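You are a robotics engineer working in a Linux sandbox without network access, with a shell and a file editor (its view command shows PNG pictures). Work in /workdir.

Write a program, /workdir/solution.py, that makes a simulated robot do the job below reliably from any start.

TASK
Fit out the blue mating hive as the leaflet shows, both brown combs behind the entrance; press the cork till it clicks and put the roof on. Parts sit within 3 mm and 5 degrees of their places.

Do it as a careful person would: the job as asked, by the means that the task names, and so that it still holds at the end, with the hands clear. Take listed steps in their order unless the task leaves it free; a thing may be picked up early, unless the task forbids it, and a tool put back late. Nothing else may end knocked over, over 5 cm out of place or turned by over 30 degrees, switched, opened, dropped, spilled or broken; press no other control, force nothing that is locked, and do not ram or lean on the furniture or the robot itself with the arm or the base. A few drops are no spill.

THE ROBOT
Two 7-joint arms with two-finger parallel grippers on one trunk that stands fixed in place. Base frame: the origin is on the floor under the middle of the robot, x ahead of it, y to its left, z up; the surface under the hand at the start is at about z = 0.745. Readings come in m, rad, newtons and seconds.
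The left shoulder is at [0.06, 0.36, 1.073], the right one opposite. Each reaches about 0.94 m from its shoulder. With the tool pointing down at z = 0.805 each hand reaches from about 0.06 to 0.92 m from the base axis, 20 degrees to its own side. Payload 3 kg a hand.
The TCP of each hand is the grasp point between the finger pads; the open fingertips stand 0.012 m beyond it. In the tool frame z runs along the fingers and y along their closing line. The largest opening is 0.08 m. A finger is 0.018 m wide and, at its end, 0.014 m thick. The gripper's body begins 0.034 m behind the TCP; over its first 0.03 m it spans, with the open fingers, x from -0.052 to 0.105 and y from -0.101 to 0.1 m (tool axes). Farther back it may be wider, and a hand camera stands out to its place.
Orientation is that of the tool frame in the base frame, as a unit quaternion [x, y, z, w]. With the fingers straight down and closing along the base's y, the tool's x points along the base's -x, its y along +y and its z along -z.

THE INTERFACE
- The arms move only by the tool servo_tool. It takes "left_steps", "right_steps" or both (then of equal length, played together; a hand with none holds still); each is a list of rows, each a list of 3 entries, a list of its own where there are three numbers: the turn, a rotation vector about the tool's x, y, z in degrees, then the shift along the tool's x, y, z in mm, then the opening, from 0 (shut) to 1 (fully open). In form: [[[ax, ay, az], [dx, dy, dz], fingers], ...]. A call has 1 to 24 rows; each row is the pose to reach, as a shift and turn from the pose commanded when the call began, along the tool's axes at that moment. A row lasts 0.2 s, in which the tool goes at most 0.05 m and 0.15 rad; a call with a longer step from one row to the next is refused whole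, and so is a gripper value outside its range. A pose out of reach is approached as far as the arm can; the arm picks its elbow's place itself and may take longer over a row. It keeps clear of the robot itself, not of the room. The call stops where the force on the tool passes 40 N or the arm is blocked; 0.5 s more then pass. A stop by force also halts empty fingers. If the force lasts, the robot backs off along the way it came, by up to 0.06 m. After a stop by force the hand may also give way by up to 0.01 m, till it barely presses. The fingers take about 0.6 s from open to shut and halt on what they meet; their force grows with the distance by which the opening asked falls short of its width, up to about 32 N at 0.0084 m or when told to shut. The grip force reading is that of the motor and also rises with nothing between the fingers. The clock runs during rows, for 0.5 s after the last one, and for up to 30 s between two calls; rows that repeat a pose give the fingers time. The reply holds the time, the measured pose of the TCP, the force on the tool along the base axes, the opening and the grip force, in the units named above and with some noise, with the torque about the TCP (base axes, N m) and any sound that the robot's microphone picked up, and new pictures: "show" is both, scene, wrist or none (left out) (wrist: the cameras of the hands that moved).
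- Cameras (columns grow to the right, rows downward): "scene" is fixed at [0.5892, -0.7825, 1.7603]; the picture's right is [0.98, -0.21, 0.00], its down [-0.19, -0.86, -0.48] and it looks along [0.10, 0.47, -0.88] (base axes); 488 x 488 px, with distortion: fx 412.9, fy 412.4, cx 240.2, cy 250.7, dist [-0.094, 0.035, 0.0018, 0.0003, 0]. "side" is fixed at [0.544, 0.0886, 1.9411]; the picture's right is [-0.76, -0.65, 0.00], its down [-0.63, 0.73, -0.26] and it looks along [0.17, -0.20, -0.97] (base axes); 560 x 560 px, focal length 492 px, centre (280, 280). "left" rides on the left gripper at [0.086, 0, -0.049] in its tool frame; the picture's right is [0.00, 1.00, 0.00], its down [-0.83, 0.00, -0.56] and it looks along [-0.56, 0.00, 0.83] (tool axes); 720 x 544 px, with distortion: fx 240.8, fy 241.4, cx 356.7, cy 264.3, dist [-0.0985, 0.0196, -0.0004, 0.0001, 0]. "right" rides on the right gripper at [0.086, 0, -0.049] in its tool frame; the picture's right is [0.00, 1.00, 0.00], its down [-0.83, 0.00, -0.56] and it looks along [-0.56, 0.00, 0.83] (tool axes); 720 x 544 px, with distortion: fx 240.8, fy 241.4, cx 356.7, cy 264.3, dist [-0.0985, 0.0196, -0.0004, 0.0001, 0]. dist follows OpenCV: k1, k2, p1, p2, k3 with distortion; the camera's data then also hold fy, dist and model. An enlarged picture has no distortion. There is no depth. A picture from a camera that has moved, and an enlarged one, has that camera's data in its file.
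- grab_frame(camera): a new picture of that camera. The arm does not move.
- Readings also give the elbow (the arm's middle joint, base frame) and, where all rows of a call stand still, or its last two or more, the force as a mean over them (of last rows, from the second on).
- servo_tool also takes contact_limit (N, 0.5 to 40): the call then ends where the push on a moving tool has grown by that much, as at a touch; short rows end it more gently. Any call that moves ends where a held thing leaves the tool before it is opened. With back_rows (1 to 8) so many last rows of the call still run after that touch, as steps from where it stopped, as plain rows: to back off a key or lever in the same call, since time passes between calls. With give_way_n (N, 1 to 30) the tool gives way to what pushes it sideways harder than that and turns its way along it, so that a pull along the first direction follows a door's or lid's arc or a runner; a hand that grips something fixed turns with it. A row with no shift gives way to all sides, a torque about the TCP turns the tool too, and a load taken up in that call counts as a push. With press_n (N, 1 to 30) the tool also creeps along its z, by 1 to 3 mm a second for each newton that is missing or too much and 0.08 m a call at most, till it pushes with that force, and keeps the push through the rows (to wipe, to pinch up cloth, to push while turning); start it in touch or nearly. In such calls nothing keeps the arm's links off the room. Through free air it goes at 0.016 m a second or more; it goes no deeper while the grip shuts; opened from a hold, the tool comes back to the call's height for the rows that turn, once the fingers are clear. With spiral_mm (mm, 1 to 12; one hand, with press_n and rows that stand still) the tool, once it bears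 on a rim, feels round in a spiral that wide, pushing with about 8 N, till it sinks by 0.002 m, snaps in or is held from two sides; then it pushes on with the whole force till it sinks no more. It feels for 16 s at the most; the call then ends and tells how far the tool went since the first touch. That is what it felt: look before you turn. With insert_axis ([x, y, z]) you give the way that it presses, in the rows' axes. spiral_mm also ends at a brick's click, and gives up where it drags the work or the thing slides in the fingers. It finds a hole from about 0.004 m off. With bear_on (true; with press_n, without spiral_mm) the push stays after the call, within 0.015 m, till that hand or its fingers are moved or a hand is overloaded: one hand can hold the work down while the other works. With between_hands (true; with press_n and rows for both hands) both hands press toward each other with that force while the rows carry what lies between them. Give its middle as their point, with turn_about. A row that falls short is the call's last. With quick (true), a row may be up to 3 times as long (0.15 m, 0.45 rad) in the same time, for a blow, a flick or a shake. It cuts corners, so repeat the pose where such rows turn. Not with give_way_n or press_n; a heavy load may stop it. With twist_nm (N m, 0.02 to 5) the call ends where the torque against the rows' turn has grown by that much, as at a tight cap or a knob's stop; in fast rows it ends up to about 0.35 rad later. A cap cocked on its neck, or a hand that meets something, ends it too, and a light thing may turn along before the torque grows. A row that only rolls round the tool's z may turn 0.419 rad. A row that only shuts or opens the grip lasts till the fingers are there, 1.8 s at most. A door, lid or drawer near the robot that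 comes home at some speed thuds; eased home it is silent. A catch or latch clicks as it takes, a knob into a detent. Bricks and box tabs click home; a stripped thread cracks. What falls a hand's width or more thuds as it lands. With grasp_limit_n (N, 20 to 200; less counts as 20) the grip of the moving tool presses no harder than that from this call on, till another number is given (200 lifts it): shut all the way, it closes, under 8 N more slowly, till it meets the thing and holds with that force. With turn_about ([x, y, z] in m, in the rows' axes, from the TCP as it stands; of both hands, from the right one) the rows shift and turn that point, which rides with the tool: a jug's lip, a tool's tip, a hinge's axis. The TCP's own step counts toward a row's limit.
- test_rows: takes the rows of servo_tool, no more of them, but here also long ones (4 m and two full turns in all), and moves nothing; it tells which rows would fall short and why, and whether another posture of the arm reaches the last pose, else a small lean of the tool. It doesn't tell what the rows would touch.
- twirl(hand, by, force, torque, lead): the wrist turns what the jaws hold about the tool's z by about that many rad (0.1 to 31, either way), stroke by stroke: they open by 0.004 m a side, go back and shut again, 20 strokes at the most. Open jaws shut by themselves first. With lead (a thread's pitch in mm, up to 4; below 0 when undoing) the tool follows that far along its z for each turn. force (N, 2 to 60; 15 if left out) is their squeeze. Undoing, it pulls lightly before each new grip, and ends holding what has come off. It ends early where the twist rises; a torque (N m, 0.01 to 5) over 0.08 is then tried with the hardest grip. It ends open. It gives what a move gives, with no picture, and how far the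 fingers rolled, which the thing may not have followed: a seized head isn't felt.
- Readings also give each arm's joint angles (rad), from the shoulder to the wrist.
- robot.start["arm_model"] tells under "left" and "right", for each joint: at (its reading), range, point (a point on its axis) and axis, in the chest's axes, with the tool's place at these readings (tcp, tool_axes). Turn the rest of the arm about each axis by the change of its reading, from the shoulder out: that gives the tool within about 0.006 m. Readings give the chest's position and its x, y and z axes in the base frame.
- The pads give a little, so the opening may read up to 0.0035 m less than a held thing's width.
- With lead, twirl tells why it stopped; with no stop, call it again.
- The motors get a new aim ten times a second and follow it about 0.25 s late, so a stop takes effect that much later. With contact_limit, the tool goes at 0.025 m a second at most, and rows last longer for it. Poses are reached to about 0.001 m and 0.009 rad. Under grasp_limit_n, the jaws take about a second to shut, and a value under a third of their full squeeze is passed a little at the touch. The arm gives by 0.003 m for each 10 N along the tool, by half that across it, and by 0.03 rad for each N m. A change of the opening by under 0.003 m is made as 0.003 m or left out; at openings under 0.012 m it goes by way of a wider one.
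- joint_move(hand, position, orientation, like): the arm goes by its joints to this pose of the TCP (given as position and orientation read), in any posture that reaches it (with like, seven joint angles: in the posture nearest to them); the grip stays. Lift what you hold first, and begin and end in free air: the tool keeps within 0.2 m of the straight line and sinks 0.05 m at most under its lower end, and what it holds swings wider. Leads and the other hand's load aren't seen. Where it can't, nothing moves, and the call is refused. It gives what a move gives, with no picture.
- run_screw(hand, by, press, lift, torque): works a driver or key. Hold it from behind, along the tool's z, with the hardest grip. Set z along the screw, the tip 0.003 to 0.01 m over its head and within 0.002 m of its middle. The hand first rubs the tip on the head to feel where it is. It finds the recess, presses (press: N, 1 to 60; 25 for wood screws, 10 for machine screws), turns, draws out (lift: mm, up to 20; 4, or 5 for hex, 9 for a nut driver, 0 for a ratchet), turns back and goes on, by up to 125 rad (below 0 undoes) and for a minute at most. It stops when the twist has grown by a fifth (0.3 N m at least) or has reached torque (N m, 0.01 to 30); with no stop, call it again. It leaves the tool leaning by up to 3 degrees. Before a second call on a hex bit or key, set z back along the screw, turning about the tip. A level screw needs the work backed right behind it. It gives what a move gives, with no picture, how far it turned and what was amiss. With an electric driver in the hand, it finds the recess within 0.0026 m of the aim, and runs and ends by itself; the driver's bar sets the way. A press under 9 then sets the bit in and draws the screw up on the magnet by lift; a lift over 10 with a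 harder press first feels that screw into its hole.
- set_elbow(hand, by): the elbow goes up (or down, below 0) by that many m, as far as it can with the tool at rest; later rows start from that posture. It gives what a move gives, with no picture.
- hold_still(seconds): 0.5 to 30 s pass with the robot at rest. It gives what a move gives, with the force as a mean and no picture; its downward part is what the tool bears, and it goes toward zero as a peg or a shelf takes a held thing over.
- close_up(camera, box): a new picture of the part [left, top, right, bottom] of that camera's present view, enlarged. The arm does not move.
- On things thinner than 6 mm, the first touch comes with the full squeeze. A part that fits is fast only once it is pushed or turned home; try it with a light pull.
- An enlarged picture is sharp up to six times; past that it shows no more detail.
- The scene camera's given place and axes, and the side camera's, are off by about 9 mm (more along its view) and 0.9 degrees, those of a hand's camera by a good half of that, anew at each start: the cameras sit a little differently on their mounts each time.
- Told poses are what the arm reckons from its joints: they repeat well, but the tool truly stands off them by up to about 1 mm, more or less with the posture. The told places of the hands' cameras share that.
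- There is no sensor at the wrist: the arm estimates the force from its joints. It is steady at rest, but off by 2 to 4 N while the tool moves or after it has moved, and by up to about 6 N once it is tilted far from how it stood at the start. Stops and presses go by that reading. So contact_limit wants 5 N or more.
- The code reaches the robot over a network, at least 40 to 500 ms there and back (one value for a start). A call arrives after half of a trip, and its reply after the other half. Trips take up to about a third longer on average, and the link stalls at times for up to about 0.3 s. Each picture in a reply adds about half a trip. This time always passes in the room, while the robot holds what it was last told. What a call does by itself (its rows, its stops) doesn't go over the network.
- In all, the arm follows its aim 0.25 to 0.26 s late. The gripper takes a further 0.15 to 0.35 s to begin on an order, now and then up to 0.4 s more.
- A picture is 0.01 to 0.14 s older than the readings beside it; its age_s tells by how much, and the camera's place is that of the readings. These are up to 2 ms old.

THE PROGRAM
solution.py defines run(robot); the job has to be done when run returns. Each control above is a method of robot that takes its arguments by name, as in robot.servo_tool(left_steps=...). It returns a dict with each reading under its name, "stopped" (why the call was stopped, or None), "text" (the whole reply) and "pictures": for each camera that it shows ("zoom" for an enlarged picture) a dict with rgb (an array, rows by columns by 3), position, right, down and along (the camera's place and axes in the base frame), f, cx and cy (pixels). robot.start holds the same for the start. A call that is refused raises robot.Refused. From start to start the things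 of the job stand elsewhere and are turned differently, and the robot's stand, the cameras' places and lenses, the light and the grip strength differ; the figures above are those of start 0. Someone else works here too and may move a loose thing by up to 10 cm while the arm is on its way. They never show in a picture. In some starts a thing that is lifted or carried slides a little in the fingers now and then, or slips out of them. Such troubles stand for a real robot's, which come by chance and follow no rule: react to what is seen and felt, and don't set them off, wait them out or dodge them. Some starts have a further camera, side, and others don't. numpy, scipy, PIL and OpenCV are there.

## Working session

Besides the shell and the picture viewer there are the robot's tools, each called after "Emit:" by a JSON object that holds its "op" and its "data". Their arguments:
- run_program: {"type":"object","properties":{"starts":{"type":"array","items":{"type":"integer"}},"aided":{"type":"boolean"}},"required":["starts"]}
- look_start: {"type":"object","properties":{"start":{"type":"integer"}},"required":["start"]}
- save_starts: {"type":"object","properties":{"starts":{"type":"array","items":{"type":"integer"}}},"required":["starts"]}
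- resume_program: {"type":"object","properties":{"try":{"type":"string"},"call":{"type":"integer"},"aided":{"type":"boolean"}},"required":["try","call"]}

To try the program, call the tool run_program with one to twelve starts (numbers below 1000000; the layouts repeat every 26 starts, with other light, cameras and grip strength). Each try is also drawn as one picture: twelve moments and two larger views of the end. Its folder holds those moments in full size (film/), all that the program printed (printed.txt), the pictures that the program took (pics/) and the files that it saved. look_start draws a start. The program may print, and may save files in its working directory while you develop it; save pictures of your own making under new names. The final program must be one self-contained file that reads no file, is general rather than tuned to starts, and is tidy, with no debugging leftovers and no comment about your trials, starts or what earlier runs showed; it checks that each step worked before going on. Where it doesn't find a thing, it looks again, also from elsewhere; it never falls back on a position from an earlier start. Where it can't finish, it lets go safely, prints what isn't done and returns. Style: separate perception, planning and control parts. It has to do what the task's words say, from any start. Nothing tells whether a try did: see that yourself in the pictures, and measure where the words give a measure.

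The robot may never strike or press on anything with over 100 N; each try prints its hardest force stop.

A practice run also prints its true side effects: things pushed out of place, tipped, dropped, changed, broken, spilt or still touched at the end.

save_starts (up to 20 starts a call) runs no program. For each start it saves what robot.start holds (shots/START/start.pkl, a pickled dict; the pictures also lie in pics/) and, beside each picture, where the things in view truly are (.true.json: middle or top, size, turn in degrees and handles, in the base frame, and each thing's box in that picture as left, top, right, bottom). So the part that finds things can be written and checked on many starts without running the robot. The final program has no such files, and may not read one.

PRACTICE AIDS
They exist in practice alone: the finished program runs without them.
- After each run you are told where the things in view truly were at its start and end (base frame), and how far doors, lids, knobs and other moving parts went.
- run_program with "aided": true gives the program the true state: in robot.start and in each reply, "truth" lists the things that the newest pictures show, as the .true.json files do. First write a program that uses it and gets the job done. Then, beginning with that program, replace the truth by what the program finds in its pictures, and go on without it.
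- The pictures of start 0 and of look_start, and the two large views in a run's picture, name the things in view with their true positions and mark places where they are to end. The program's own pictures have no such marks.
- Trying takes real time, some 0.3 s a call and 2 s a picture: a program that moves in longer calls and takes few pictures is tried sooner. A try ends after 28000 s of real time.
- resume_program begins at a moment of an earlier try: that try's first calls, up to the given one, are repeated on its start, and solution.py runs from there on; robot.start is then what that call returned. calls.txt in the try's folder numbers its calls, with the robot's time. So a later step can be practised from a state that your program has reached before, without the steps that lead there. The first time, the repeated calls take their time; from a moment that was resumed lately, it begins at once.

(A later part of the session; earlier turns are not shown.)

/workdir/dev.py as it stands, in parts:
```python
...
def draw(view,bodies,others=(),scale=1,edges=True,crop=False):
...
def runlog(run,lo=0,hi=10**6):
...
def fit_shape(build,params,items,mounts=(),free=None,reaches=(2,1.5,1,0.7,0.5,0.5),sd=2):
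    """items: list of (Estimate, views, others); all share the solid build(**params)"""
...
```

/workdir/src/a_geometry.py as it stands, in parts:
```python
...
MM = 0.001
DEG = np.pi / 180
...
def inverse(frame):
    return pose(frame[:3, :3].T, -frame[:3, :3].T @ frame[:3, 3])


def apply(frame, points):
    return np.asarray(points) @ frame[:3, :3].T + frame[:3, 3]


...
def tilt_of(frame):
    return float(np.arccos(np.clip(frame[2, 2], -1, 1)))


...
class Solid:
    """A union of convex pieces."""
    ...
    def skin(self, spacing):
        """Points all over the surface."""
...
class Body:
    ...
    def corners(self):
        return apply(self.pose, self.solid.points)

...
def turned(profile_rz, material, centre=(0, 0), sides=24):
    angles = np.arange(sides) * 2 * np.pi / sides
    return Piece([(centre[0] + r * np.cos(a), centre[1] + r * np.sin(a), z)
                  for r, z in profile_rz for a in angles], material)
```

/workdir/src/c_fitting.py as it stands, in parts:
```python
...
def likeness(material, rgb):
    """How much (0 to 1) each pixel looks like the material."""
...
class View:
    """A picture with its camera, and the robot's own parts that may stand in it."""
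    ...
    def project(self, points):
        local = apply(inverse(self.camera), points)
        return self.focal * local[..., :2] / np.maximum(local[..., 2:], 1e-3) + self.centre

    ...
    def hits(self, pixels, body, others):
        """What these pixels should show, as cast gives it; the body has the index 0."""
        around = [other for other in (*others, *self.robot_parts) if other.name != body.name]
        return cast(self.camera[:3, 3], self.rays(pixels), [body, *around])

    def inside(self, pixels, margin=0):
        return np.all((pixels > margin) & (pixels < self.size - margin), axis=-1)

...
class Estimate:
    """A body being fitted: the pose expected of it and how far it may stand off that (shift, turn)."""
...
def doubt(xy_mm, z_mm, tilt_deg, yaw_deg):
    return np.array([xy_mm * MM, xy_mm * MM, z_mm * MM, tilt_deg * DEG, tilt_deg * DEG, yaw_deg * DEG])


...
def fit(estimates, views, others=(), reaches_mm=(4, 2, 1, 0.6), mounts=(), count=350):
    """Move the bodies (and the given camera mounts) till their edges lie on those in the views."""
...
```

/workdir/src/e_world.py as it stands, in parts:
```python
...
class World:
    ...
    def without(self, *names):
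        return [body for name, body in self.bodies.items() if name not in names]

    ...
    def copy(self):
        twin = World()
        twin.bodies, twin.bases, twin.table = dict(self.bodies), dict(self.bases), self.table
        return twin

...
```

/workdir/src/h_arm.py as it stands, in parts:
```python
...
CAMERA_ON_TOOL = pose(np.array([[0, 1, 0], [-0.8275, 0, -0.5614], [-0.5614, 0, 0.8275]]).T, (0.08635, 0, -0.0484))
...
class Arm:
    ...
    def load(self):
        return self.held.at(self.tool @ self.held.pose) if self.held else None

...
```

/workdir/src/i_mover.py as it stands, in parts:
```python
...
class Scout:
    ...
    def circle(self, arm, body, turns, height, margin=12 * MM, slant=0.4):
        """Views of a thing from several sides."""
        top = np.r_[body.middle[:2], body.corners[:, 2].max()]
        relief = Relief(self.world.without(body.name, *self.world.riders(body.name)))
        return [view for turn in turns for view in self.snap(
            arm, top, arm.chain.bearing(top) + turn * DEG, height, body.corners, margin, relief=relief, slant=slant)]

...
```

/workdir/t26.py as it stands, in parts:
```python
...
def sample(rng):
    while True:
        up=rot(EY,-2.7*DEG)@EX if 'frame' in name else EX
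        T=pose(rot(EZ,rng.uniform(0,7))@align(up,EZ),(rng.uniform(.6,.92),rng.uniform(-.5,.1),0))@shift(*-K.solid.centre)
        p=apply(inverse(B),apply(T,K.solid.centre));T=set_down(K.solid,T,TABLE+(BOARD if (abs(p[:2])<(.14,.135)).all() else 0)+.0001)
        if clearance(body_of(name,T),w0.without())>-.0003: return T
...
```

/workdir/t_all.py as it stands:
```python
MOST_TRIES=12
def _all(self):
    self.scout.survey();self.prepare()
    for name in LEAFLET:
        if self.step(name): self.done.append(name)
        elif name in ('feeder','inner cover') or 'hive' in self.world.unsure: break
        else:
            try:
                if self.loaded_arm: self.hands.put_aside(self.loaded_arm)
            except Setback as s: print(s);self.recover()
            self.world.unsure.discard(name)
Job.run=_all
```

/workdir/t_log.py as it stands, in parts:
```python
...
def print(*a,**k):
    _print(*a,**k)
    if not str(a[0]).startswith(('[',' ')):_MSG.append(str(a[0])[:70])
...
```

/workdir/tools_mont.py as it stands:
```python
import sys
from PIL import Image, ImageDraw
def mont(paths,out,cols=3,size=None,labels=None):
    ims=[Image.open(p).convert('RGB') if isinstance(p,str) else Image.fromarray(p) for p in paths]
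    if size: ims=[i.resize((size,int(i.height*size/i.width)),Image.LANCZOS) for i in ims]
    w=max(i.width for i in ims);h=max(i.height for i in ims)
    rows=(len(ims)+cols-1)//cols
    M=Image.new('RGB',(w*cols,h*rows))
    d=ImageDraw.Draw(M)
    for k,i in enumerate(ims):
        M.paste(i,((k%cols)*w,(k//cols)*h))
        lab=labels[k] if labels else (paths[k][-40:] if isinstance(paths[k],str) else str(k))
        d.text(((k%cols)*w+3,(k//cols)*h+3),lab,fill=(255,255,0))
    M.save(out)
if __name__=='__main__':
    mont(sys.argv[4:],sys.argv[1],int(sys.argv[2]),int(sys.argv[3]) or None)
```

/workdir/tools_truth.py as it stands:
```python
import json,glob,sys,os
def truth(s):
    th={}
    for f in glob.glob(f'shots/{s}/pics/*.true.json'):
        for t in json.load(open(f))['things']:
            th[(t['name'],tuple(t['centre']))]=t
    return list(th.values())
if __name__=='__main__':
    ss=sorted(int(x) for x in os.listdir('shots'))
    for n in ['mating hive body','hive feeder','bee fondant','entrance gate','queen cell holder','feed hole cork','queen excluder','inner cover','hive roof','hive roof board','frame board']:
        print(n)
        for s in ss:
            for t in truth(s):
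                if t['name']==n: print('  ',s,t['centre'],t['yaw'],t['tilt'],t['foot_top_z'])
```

View /workdir/v/m1.png

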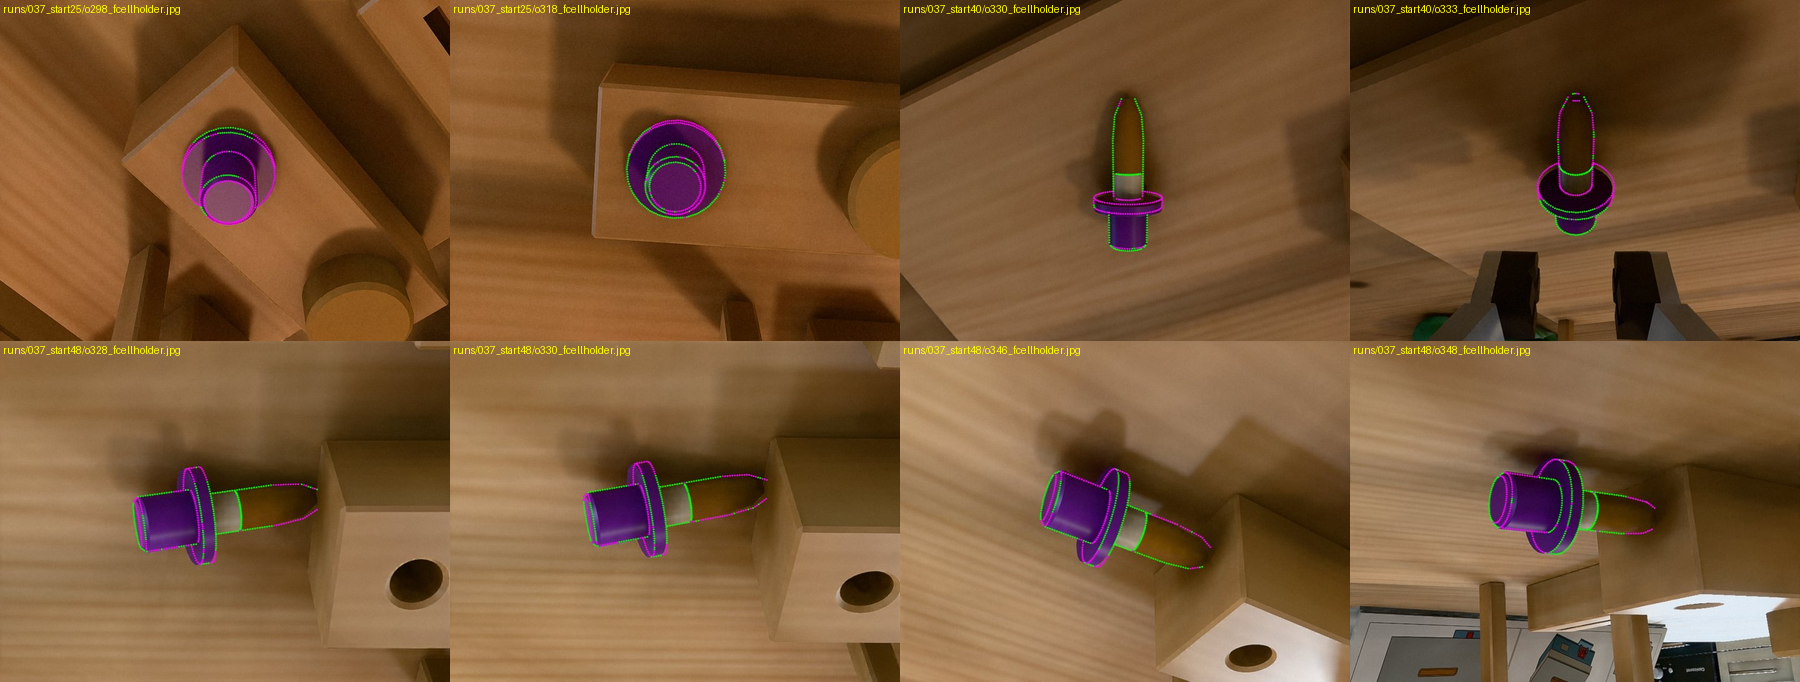

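View /workdir/v/m.png

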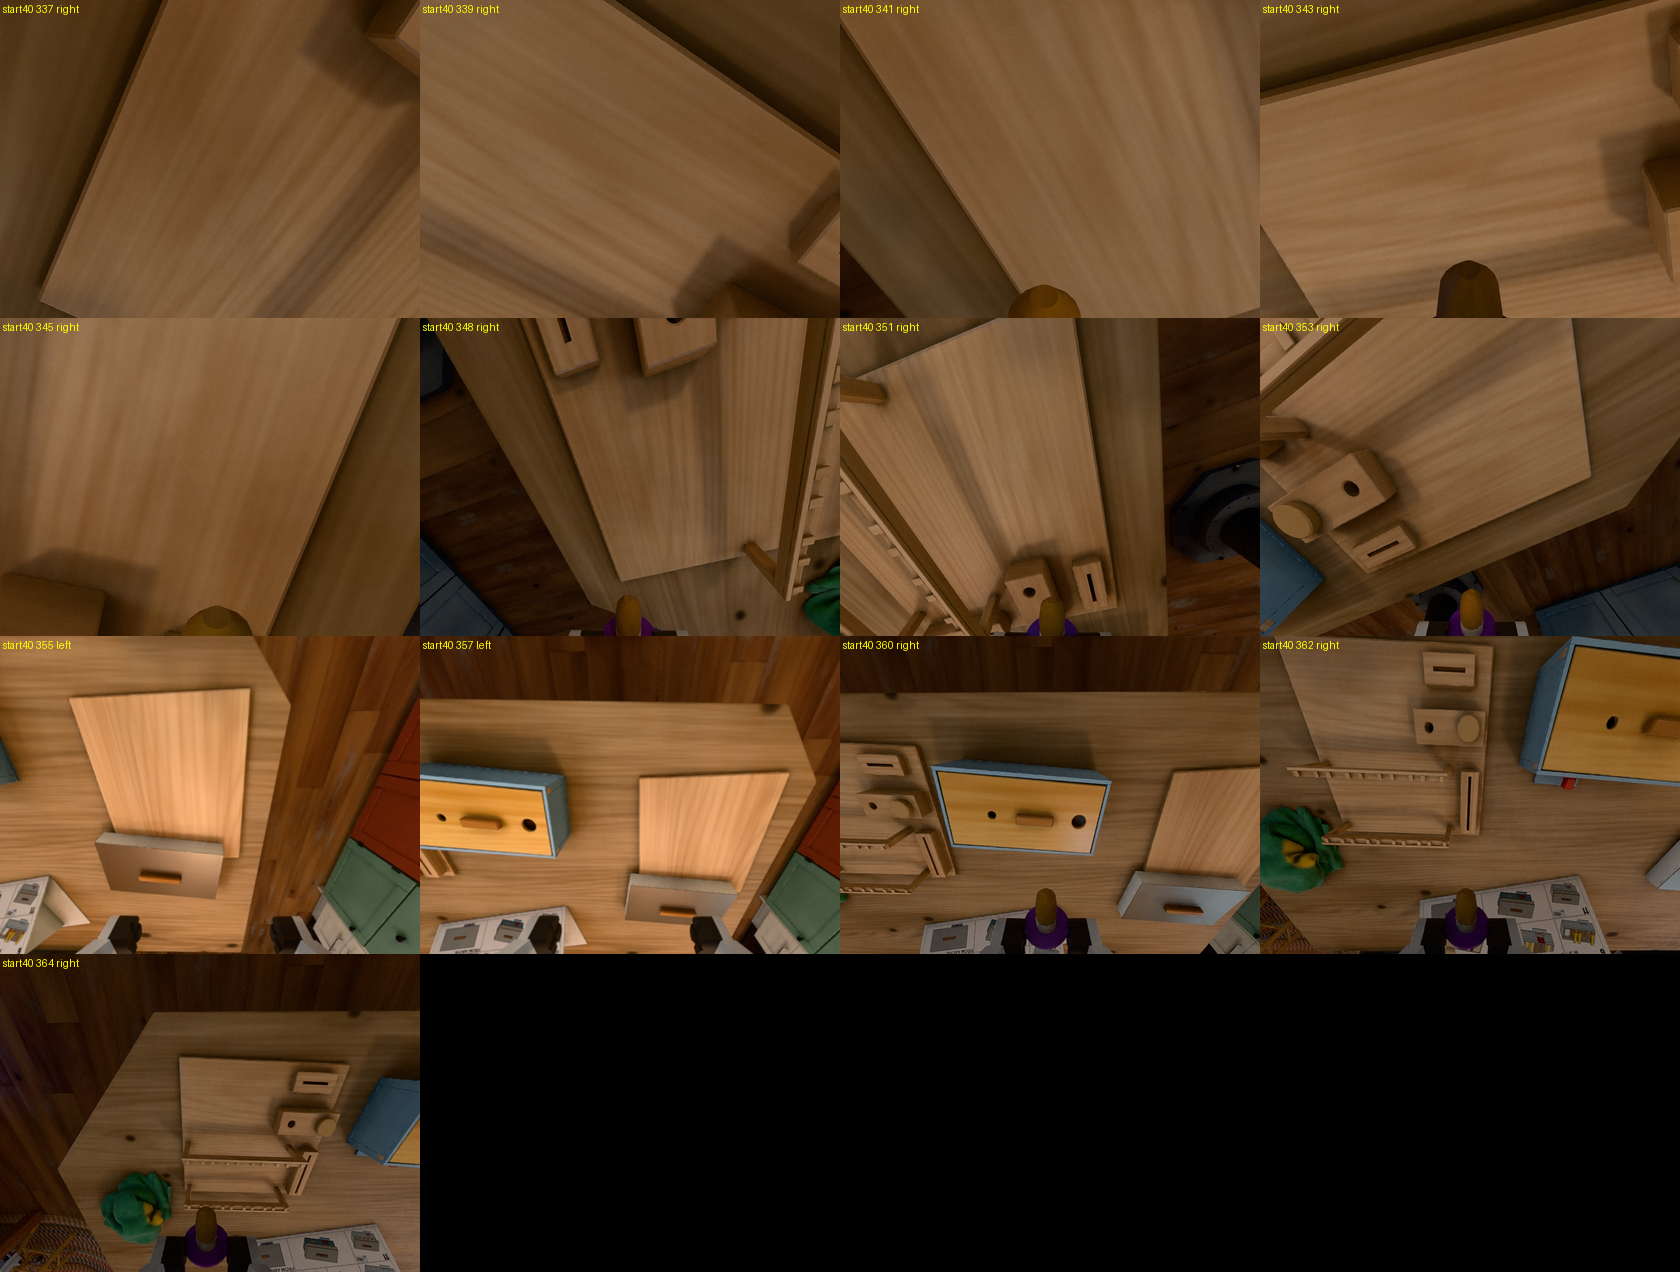

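```bash
cd /workdir; cat > t39.py <<'E'
from dev import *
ims=[];lab=[]
for s in (14,15,19,25,39,40,41,42,43,44,45,46,47,48,49):
    st=pickle.load(open(f'shots/{s}/start.pkl','rb'));run=glob.glob(f'runs/03[67]_start{s}')[0][5:]
    V,ms=runlog(run,0,30);w=V[max(V)].world;row=f'{s}'
    for side in('left','right'):
        v=View(st['pictures'][side],ms[side]);tool=v.told@inverse(CAMERA_ON_TOOL)
        pts=np.array([(11,sg*y,z) for sg in(-1,1) for y in np.arange(54,65,2) for z in np.arange(-34,-24,2)])*MM
        px=v.project(apply(tool,pts));ok=v.inside(px,3);f=np.median(v.sample(v.smooth,px[ok]),0)
        g=v.smooth.reshape(-1,3).mean(0)
        rim=[];wall=[]
        for n,u in V.items():
            if u.side!=side or n<10: continue
            P=u.project(apply(w['hive'].pose,w['hive'].solid.skin(6*MM)));P=P[u.inside(P)]
            _,nm,mat,own=u.hits(P,w['hive'],());c=u.sample(u.smooth,P);k=(own==0)&(mat=='blue')
            rim+=list(c[k&(nm[:,2]>.9)]);wall+=list(c[k&(nm[:,2]<.1)])
        ch=lambda c:f'{np.log(c[0]/c[1]):5.2f},{np.log(c[2]/c[1]):5.2f}'
        L=lambda a:np.exp(np.median(np.log(np.array(a)+1)-np.log(np.array(a)+1)[:,1:2],0))
        row+=f' | {side[0]} fing {ch(f)} ({f[1]:3.0f}) rim {ch(L(rim))} wall {ch(L(wall))} like {likeness("blue",np.array(wall)).mean():.2f}'
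        im=v.rgb.copy();[cv2.circle(im,tuple(p.astype(int)),1,(255,0,0)) for p in px];ims.append(im);lab.append(f'{s}{side}')
    print(row)
mont(ims[6:8]+ims[22:24]+ims[10:12],'v/m.png',3,560,lab[6:8]+lab[22:24]+lab[10:12])
E
rm v/m.png; python3 t39.py
```

```text
Traceback (most recent call last):
  File "/workdir/t39.py", line 15, in <module>
    _,nm,mat,own=u.hits(P,w['hive'],());c=u.sample(u.smooth,P);k=(own==0)&(mat=='blue')
                                          ~~~~~~~~^^^^^^^^^^^^
  File "/workdir/src/c_fitting.py", line 100, in sample
    values = [cv2.remap(image, part, None, cv2.INTER_LINEAR, borderMode=cv2.BORDER_REPLICATE)
              ~~~~~~~~~^^^^^^^^^^^^^^^^^^^^^^^^^^^^^^^^^^^^^^^^^^^^^^^^^^^^^^^^^^^^^^^^^^^^^^
cv2.error: OpenCV(4.12.0) /io/opencv/modules/imgproc/src/imgwarp.cpp:1703: error: (-215:Assertion failed) !_map1.empty() in function 'remap'
```

View /workdir/v/m.png

```text
The path /workdir/v/m.png does not exist. Please provide a valid path.
```

```bash
cd /workdir; sed -i "s/P=P\[u.inside(P)\]/P=P[u.inside(P)]\n            if not len(P): continue/" t39.py; python3 t39.py
```

```text
14 | l fing -0.05, 0.02 (158) rim -0.24, 0.11 wall -0.37, 0.17 like 0.97 | r fing -0.10, 0.04 (134) rim -0.34, 0.17 wall -0.70, 0.25 like 0.98
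15 | l fing -0.01,-0.01 (195) rim -0.27, 0.13 wall -0.49, 0.19 like 0.97 | r fing  0.01,-0.03 (201) rim -0.21, 0.11 wall -0.47, 0.18 like 0.93
19 | l fing -0.04, 0.05 (145) rim -0.22, 0.14 wall -0.37, 0.19 like 0.95 | r fing -0.02,-0.03 (125) rim -0.25, 0.15 wall -0.74, 0.27 like 0.97
25 | l fing -0.06, 0.01 (143) rim -0.12, 0.02 wall -0.41, 0.16 like 0.86 | r fing  0.14,-0.29 ( 83) rim -0.10, 0.01 wall -0.70, 0.17 like 0.83
39 | l fing -0.01, 0.06 (133) rim -0.21, 0.15 wall -0.28, 0.16 like 0.88 | r fing  0.12,-0.13 ( 77) rim -0.20, 0.12 wall -0.65, 0.27 like 0.93
40 | l fing  0.10,-0.11 (139) rim -0.16, 0.07 wall -0.28, 0.06 like 0.90 | r fing  0.05,-0.13 ( 96) rim -0.24, 0.12 wall -0.65, 0.23 like 0.94
41 | l fing  0.03,-0.04 (156) rim -0.23, 0.12 wall -0.52, 0.18 like 0.95 | r fing -0.05, 0.01 (125) rim -0.30, 0.16 wall -0.67, 0.26 like 0.94
42 | l fing -0.02, 0.01 (185) rim -0.26, 0.15 wall -0.52, 0.20 like 0.95 | r fing -0.02,-0.05 (117) rim -0.34, 0.19 wall -0.68, 0.27 like 0.95
43 | l fing  0.04, 0.01 (121) rim -0.19, 0.11 wall -0.25, 0.16 like 0.98 | r fing -0.01, 0.03 (124) rim -0.18, 0.10 wall -0.29, 0.16 like 0.89
44 | l fing  0.06,-0.04 (208) rim -0.14, 0.07 wall -0.16, 0.07 like 0.54 | r fing  0.02, 0.02 (106) rim -0.32, 0.17 wall -0.68, 0.26 like 0.96
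45 | l fing -0.08, 0.06 (156) rim -0.30, 0.16 wall -0.48, 0.21 like 0.95 | r fing  0.00,-0.05 ( 90) rim -0.28, 0.16 wall -0.79, 0.27 like 0.96
46 | l fing  0.01,-0.01 (145) rim -0.20, 0.10 wall -0.45, 0.15 like 0.64 | r fing  0.01,-0.08 (117) rim -0.25, 0.12 wall -0.44, 0.19 like 0.90
47 | l fing -0.00,-0.00 (245) rim -0.18, 0.08 wall -0.43, 0.20 like 0.89 | r fing  0.04,-0.14 (135) rim -0.18, 0.09 wall -0.37, 0.16 like 0.95
48 | l fing -0.05, 0.01 (168) rim -0.32, 0.14 wall -0.38, 0.13 like 0.93 | r fing -0.09, 0.03 (121) rim -0.32, 0.17 wall -0.72, 0.26 like 0.97
49 | l fing -0.06, 0.03 (131) rim -0.27, 0.17 wall -0.48, 0.22 like 0.97 | r fing -0.11, 0.07 (129) rim -0.35, 0.20 wall -0.79, 0.31 like 0.98
```

View /workdir/v/m.png

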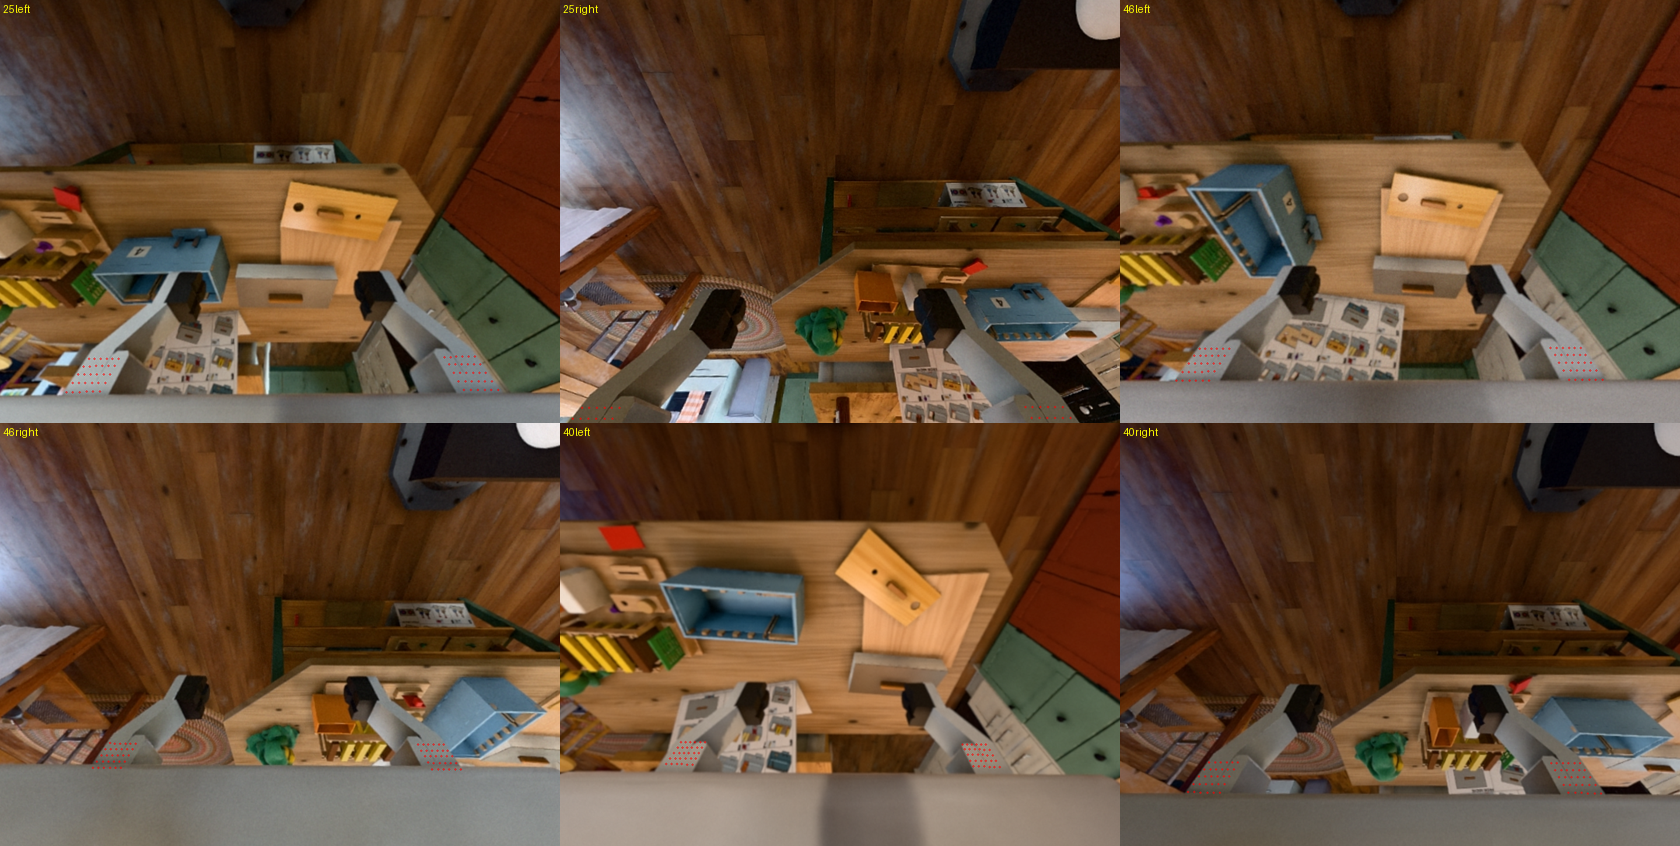

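```bash
cd /workdir; sed -n 276,285p src/c_fitting.py; grep -n "find_edges" *.py src/*.py | grep -v "^solution" | cut -c1-80; cat > t40.py <<'E'
from dev import *
import re
def build(r0=2,r1=4.3,z1=5,r2=5,z2=12,z3=22,r3=5,R=11.8,z4=30,z5=33,k=6.7,z6=46,k2=5.7,z7=47,z0=0):
    return Solid([turned([(r0,z0),(r1,z1),(r2,z2),(r2,z3)],"wax"),turned([(r3,z3),(r3,z4)],"cup"),turned([(R,z4),(R,z5)],"purple"),turned([(k,z5),(k,z6),(k2,z7)],"purple")])
P=dict(r0=2,r1=4.3,z1=5,r2=5,z2=12,z3=22,r3=5,R=11.8,z4=30,z5=33,k=6.7,z6=46,k2=5.7,z7=47,z0=0)
items=[]
for run,lo,hi in (('037_start48',318,330),('037_start48',336,348),('037_start48',390,400),('037_start48',424,436),('037_start40',284,294),('037_start40',320,333),('037_start40',546,558),('037_start40',570,584),('036_start14',351,364),('036_start14',322,334)):
    V,ms=runlog(run,lo,hi);w=V[max(V)].world;vs=list(V.values());o=w.without('cell holder')
    e=Estimate(w['cell holder'],doubt(4,4,5,5));fit([e],vs,o,(4,2,1,.6));items.append((e,vs,o));print(run,len(vs),f'{e.support:.2f} low {e.body.corners[:,2].min()*1000:.1f} tilt {tilt_of(e.body.pose)/DEG:.1f}')
P2=fit_shape(build,P,items,free=[k for k in P if k not in('z4','z2')])
for e,v,o in items: fit([e],v,o,(1,.6));print(f'{e.support:.2f} low {e.body.corners[:,2].min()*1000:.1f} tilt {tilt_of(e.body.pose)/DEG:.1f}',end='; ')
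mont([draw(v[k],[e.body],o,3,crop=True) for (e,v,o),k in zip(items[:8],(-1,-1,2,-1,-1,-2,-1,-1))],'v/m.png',4,450)
E
rm v/m.png; python3 t40.py; grep -n "def turned" -A8 src/a_geometry.py
```

```text
            for mount, change in zip(mounts, step[len(estimates):]):
                mount.error = mount.error + change
    for estimate, spread in zip(estimates, np.sqrt(np.diag(np.linalg.inv(normal))).reshape(-1, 6)):
        estimate.expected_worth, estimate.found_worth, estimate.spread = 0.0, 0.0, spread
    for index, view, shape, targets, weight, _ in matches:
        estimate = estimates[index]
        residual = edge_equations(view, estimate, shape, targets)[0]
        close = np.abs(residual) < max(1.3, 0.55 * MM / view.pixel_size(estimate.body.middle))
        estimate.expected_worth += shape.worth.sum()
        estimate.found_worth += (shape.worth * weight)[close].sum()
dev.py:20:        off,w=find_edges(view,px,s,3)
dev.py:114:                off,w=find_edges(v,px,s,reach)
t_log.py:26:            px=view.project(apply(b.pose,s.local));off,w=find_edges(
src/c_fitting.py:167:def find_edges(view, pixels, shape, reach):
src/c_fitting.py:246:                    offset, weight = find_edges(view, pixel
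037_start48 7 0.73 low 757.8 tilt 75.6
037_start48 7 0.65 low 757.5 tilt 90.6
037_start48 6 0.62 low 757.0 tilt 73.3
037_start48 7 0.70 low 757.4 tilt 74.1
037_start40 6 0.60 low 757.4 tilt 74.4
037_start40 7 0.62 low 757.1 tilt 77.0
037_start40 7 0.63 low 744.9 tilt 74.2
037_start40 7 0.60 low 757.0 tilt 76.4
036_start14 7 0.64 low 757.5 tilt 76.8
036_start14 7 0.70 low 757.3 tilt 74.7
r0=2.11(1.10), r1=4.00(0.02), z1=2.80(0.06), r2=5.01(0.01), z3=20.98(0.01), r3=5.27(0.01), R=11.98(0.01), z5=33.06(0.01), k=6.95(0.01), z6=44.98(0.02), k2=5.95(0.02), z7=46.04(0.01), z0=-0.08(1.66)
0.88 low 758.0 tilt 73.3; 0.86 low 757.3 tilt 90.7; 0.84 low 757.4 tilt 73.5; 0.84 low 757.6 tilt 73.6; 0.76 low 757.7 tilt 73.3; 0.70 low 756.8 tilt 74.1; 0.68 low 744.9 tilt 73.2; 0.65 low 757.3 tilt 74.0; 0.83 low 757.5 tilt 74.2; 0.86 low 757.1 tilt 73.9; 232:def turned(profile_rz, material, centre=(0, 0), sides=24):
233-    angles = np.arange(sides) * 2 * np.pi / sides
234-    return Piece([(centre[0] + r * np.cos(a), centre[1] + r * np.sin(a), z)
235-                  for r, z in profile_rz for a in angles], material)
```

View /workdir/v/m.png

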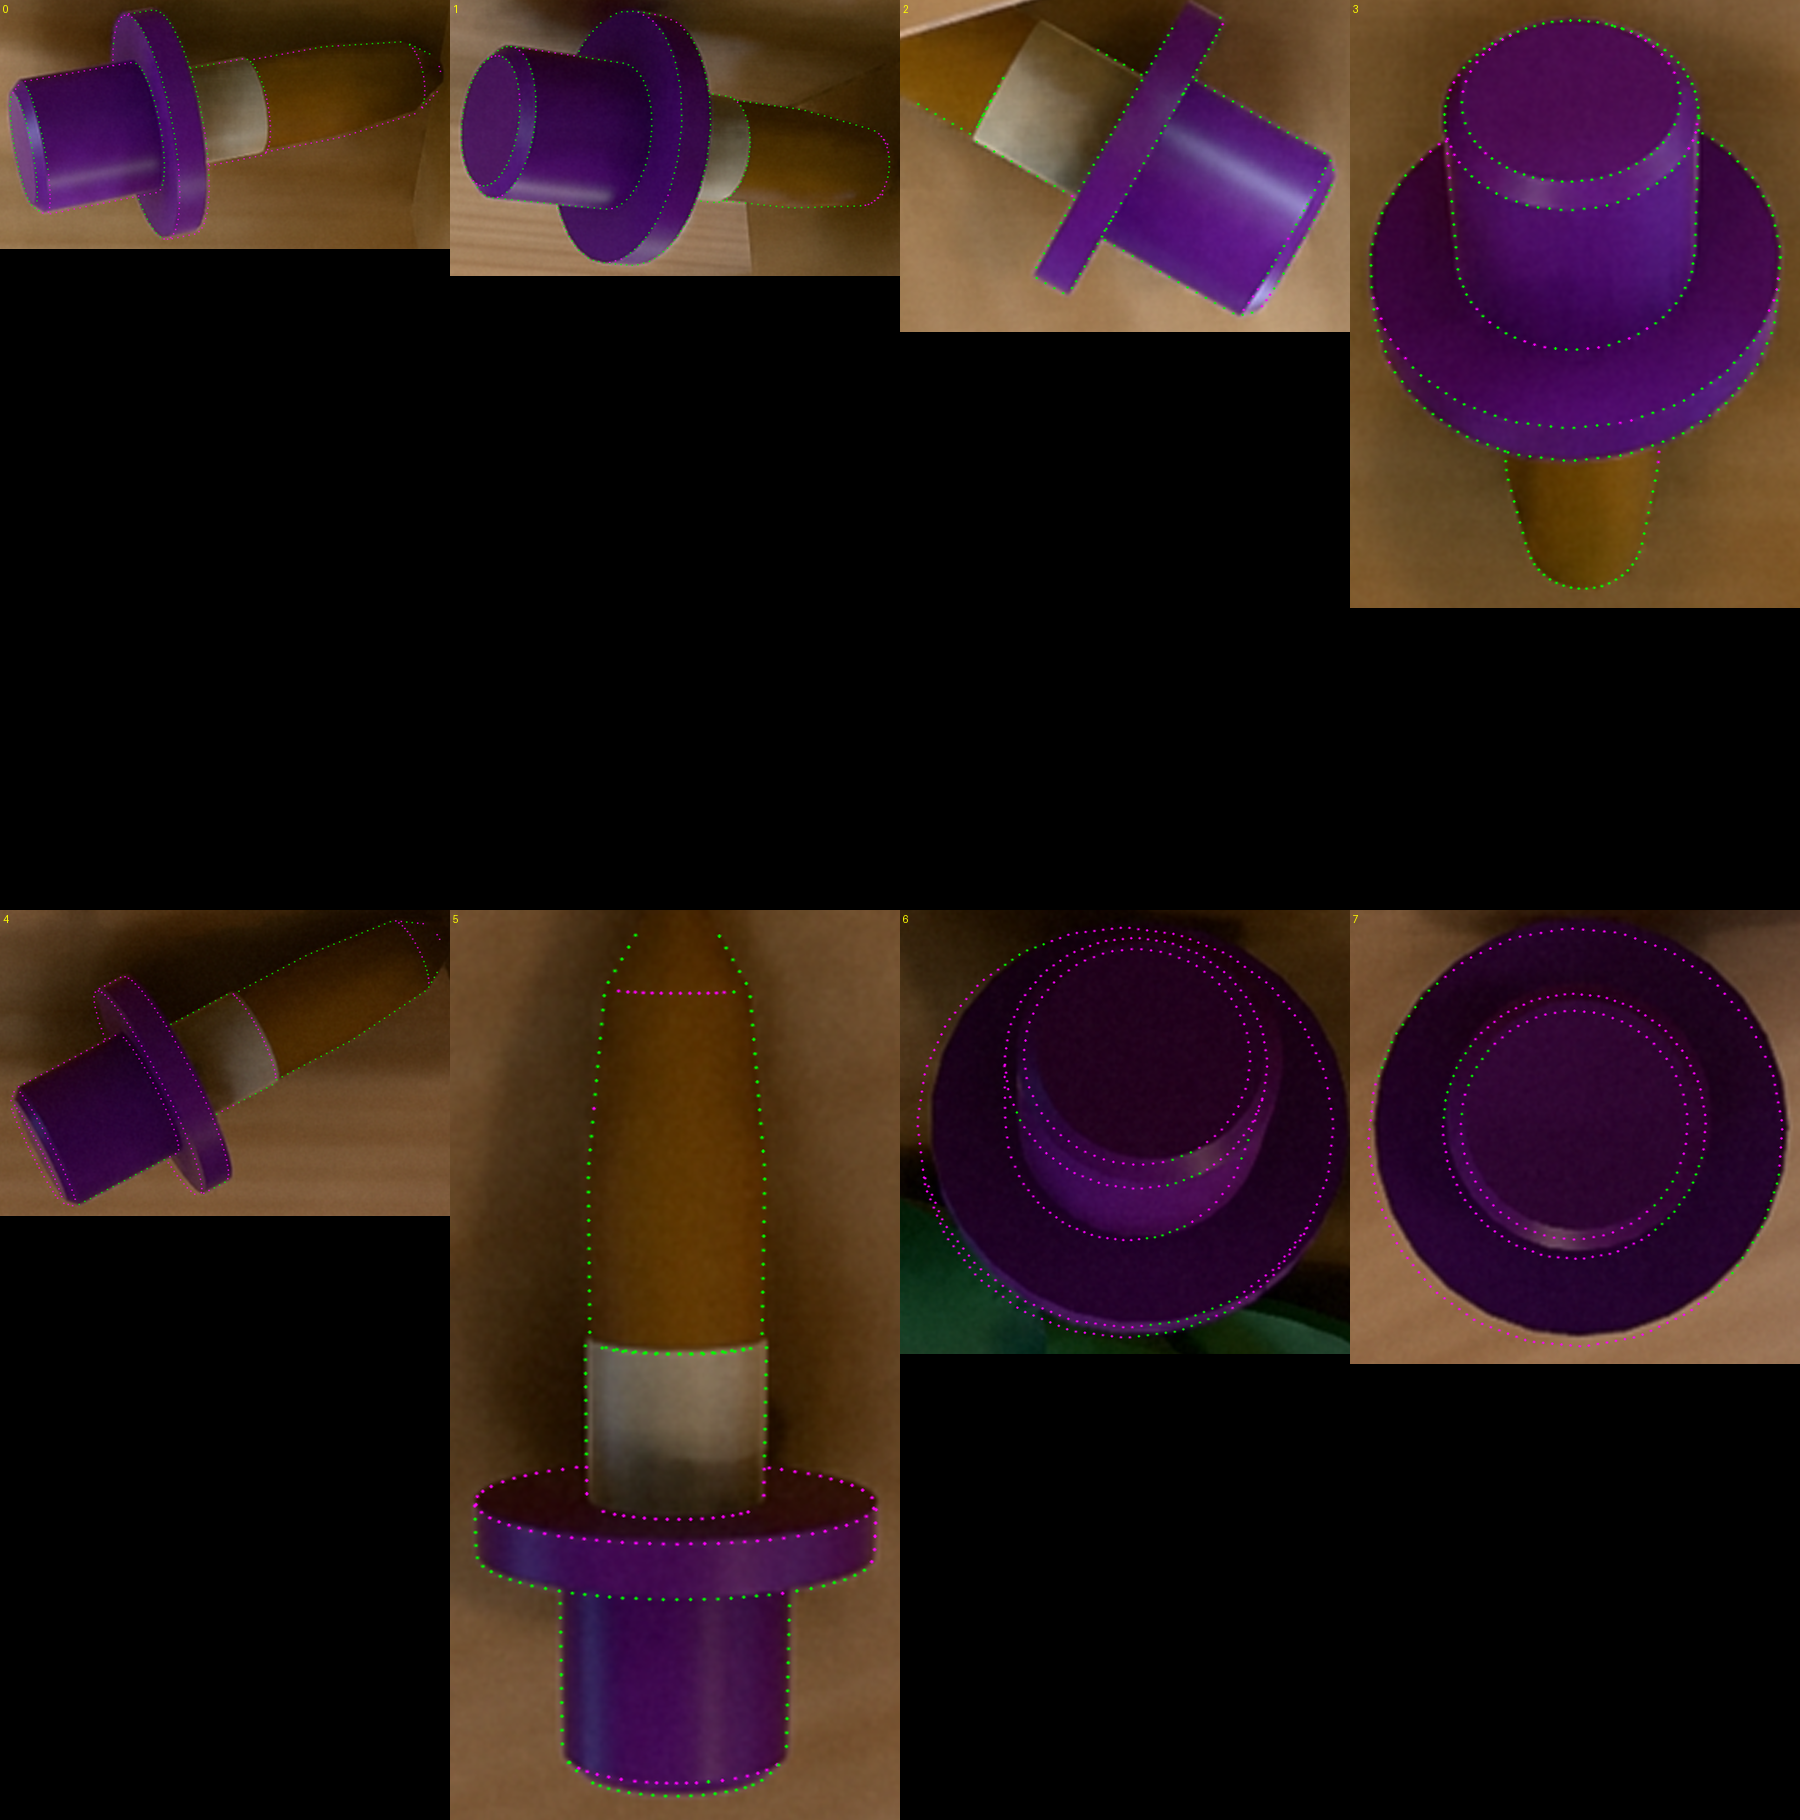

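```bash
cd /workdir; ls; wc -l src/*; cat ed.py; cat build.py; cat mk.py
```

```text
base.py
br.sh
build.py
dev.py
ed.py
f2.py
f3.py
f4.py
f5.py
f6.py
f7.py
f_hive.py
mk.py
mkres.py
pics
pr.sh
runs
s1.py
s2.py
s3.py
s4.py
s5.py
shots
solution.py
src
start0
t1.py
t10.py
t11.py
t12.py
t13.py
t14.py
t15.py
t16.py
t17.py
t18.py
t19.py
t2.py
t20.py
t21.py
t22.py
t23.py
t24.py
t25.py
t26.py
t27.py
t28.py
t29.py
t3.py
t30.py
t31.py
t32.py
t33.py
t34.py
t35.py
t36.py
t37.py
t38.py
t39.py
t4.py
t40.py
t41.py
t42.py
t43.py
t44.py
t5.py
t6.py
t7.py
t8.py
t9.py
t_all.py
t_drop.py
t_flat.py
t_log.py
t_nudge.py
t_only.py
t_res.py
t_survey.py
t_sv2.py
tools_ba.py
tools_mont.py
tools_rect.py
tools_truth.py
v
   235 src/a_geometry.py
   259 src/b_models.py
   285 src/c_fitting.py
   268 src/d_finding.py
   288 src/e_world.py
   133 src/f_kinematics.py
   173 src/g1_room.py
   210 src/g2_grasps.py
   149 src/g3_pushes.py
   226 src/g4_tight.py
   139 src/h_arm.py
   209 src/i_mover.py
   193 src/j_skills.py
   184 src/k_job.py
  2951 total
def sub(p,a,b,n=1):
    p=p if '/' in p or p.startswith(('t_','dev')) else __import__('glob').glob(f'/workdir/src/{p}_*.py')[0]
    s=open(p).read();assert s.count(a)>=1,(p,a);open(p,'w').write(s.replace(a,b) if n==0 else s.replace(a,b,n))
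def cut(p,a,b,new):
    p=p if '/' in p or p.startswith(('t_','dev')) else __import__('glob').glob(f'/workdir/src/{p}_*.py')[0]
    s=open(p).read();i=s.index(a);j=s.index(b,i+1) if b else len(s);open(p,'w').write(s[:i]+new+s[j:])
"""python3 build.py [tail.py ...]: joins src/*.py (and development tails) into solution.py"""
import glob,sys
parts=[open(f).read().strip('\n') for f in sorted(glob.glob('/workdir/src/*.py'))+sys.argv[1:]]
text='\n\n\n'.join(parts)+'\n';compile(text,'solution.py','exec')
open('/workdir/solution.py','w').write(text);print(text.count('\n'),'lines')
"""python3 mk.py STEP ...: builds solution.py with logs, doing only these steps (all if none)"""
import sys,os
only=sys.argv[1:]
open('t_only.py','w').write(f'''
_only={only!r}
_step0=Job.step
Job.step=lambda self,name:_step0(self,name) if not _only or any(o in name for o in _only) else True
''')
os.system('python3 build.py t_all.py t_log.py t_only.py')
```

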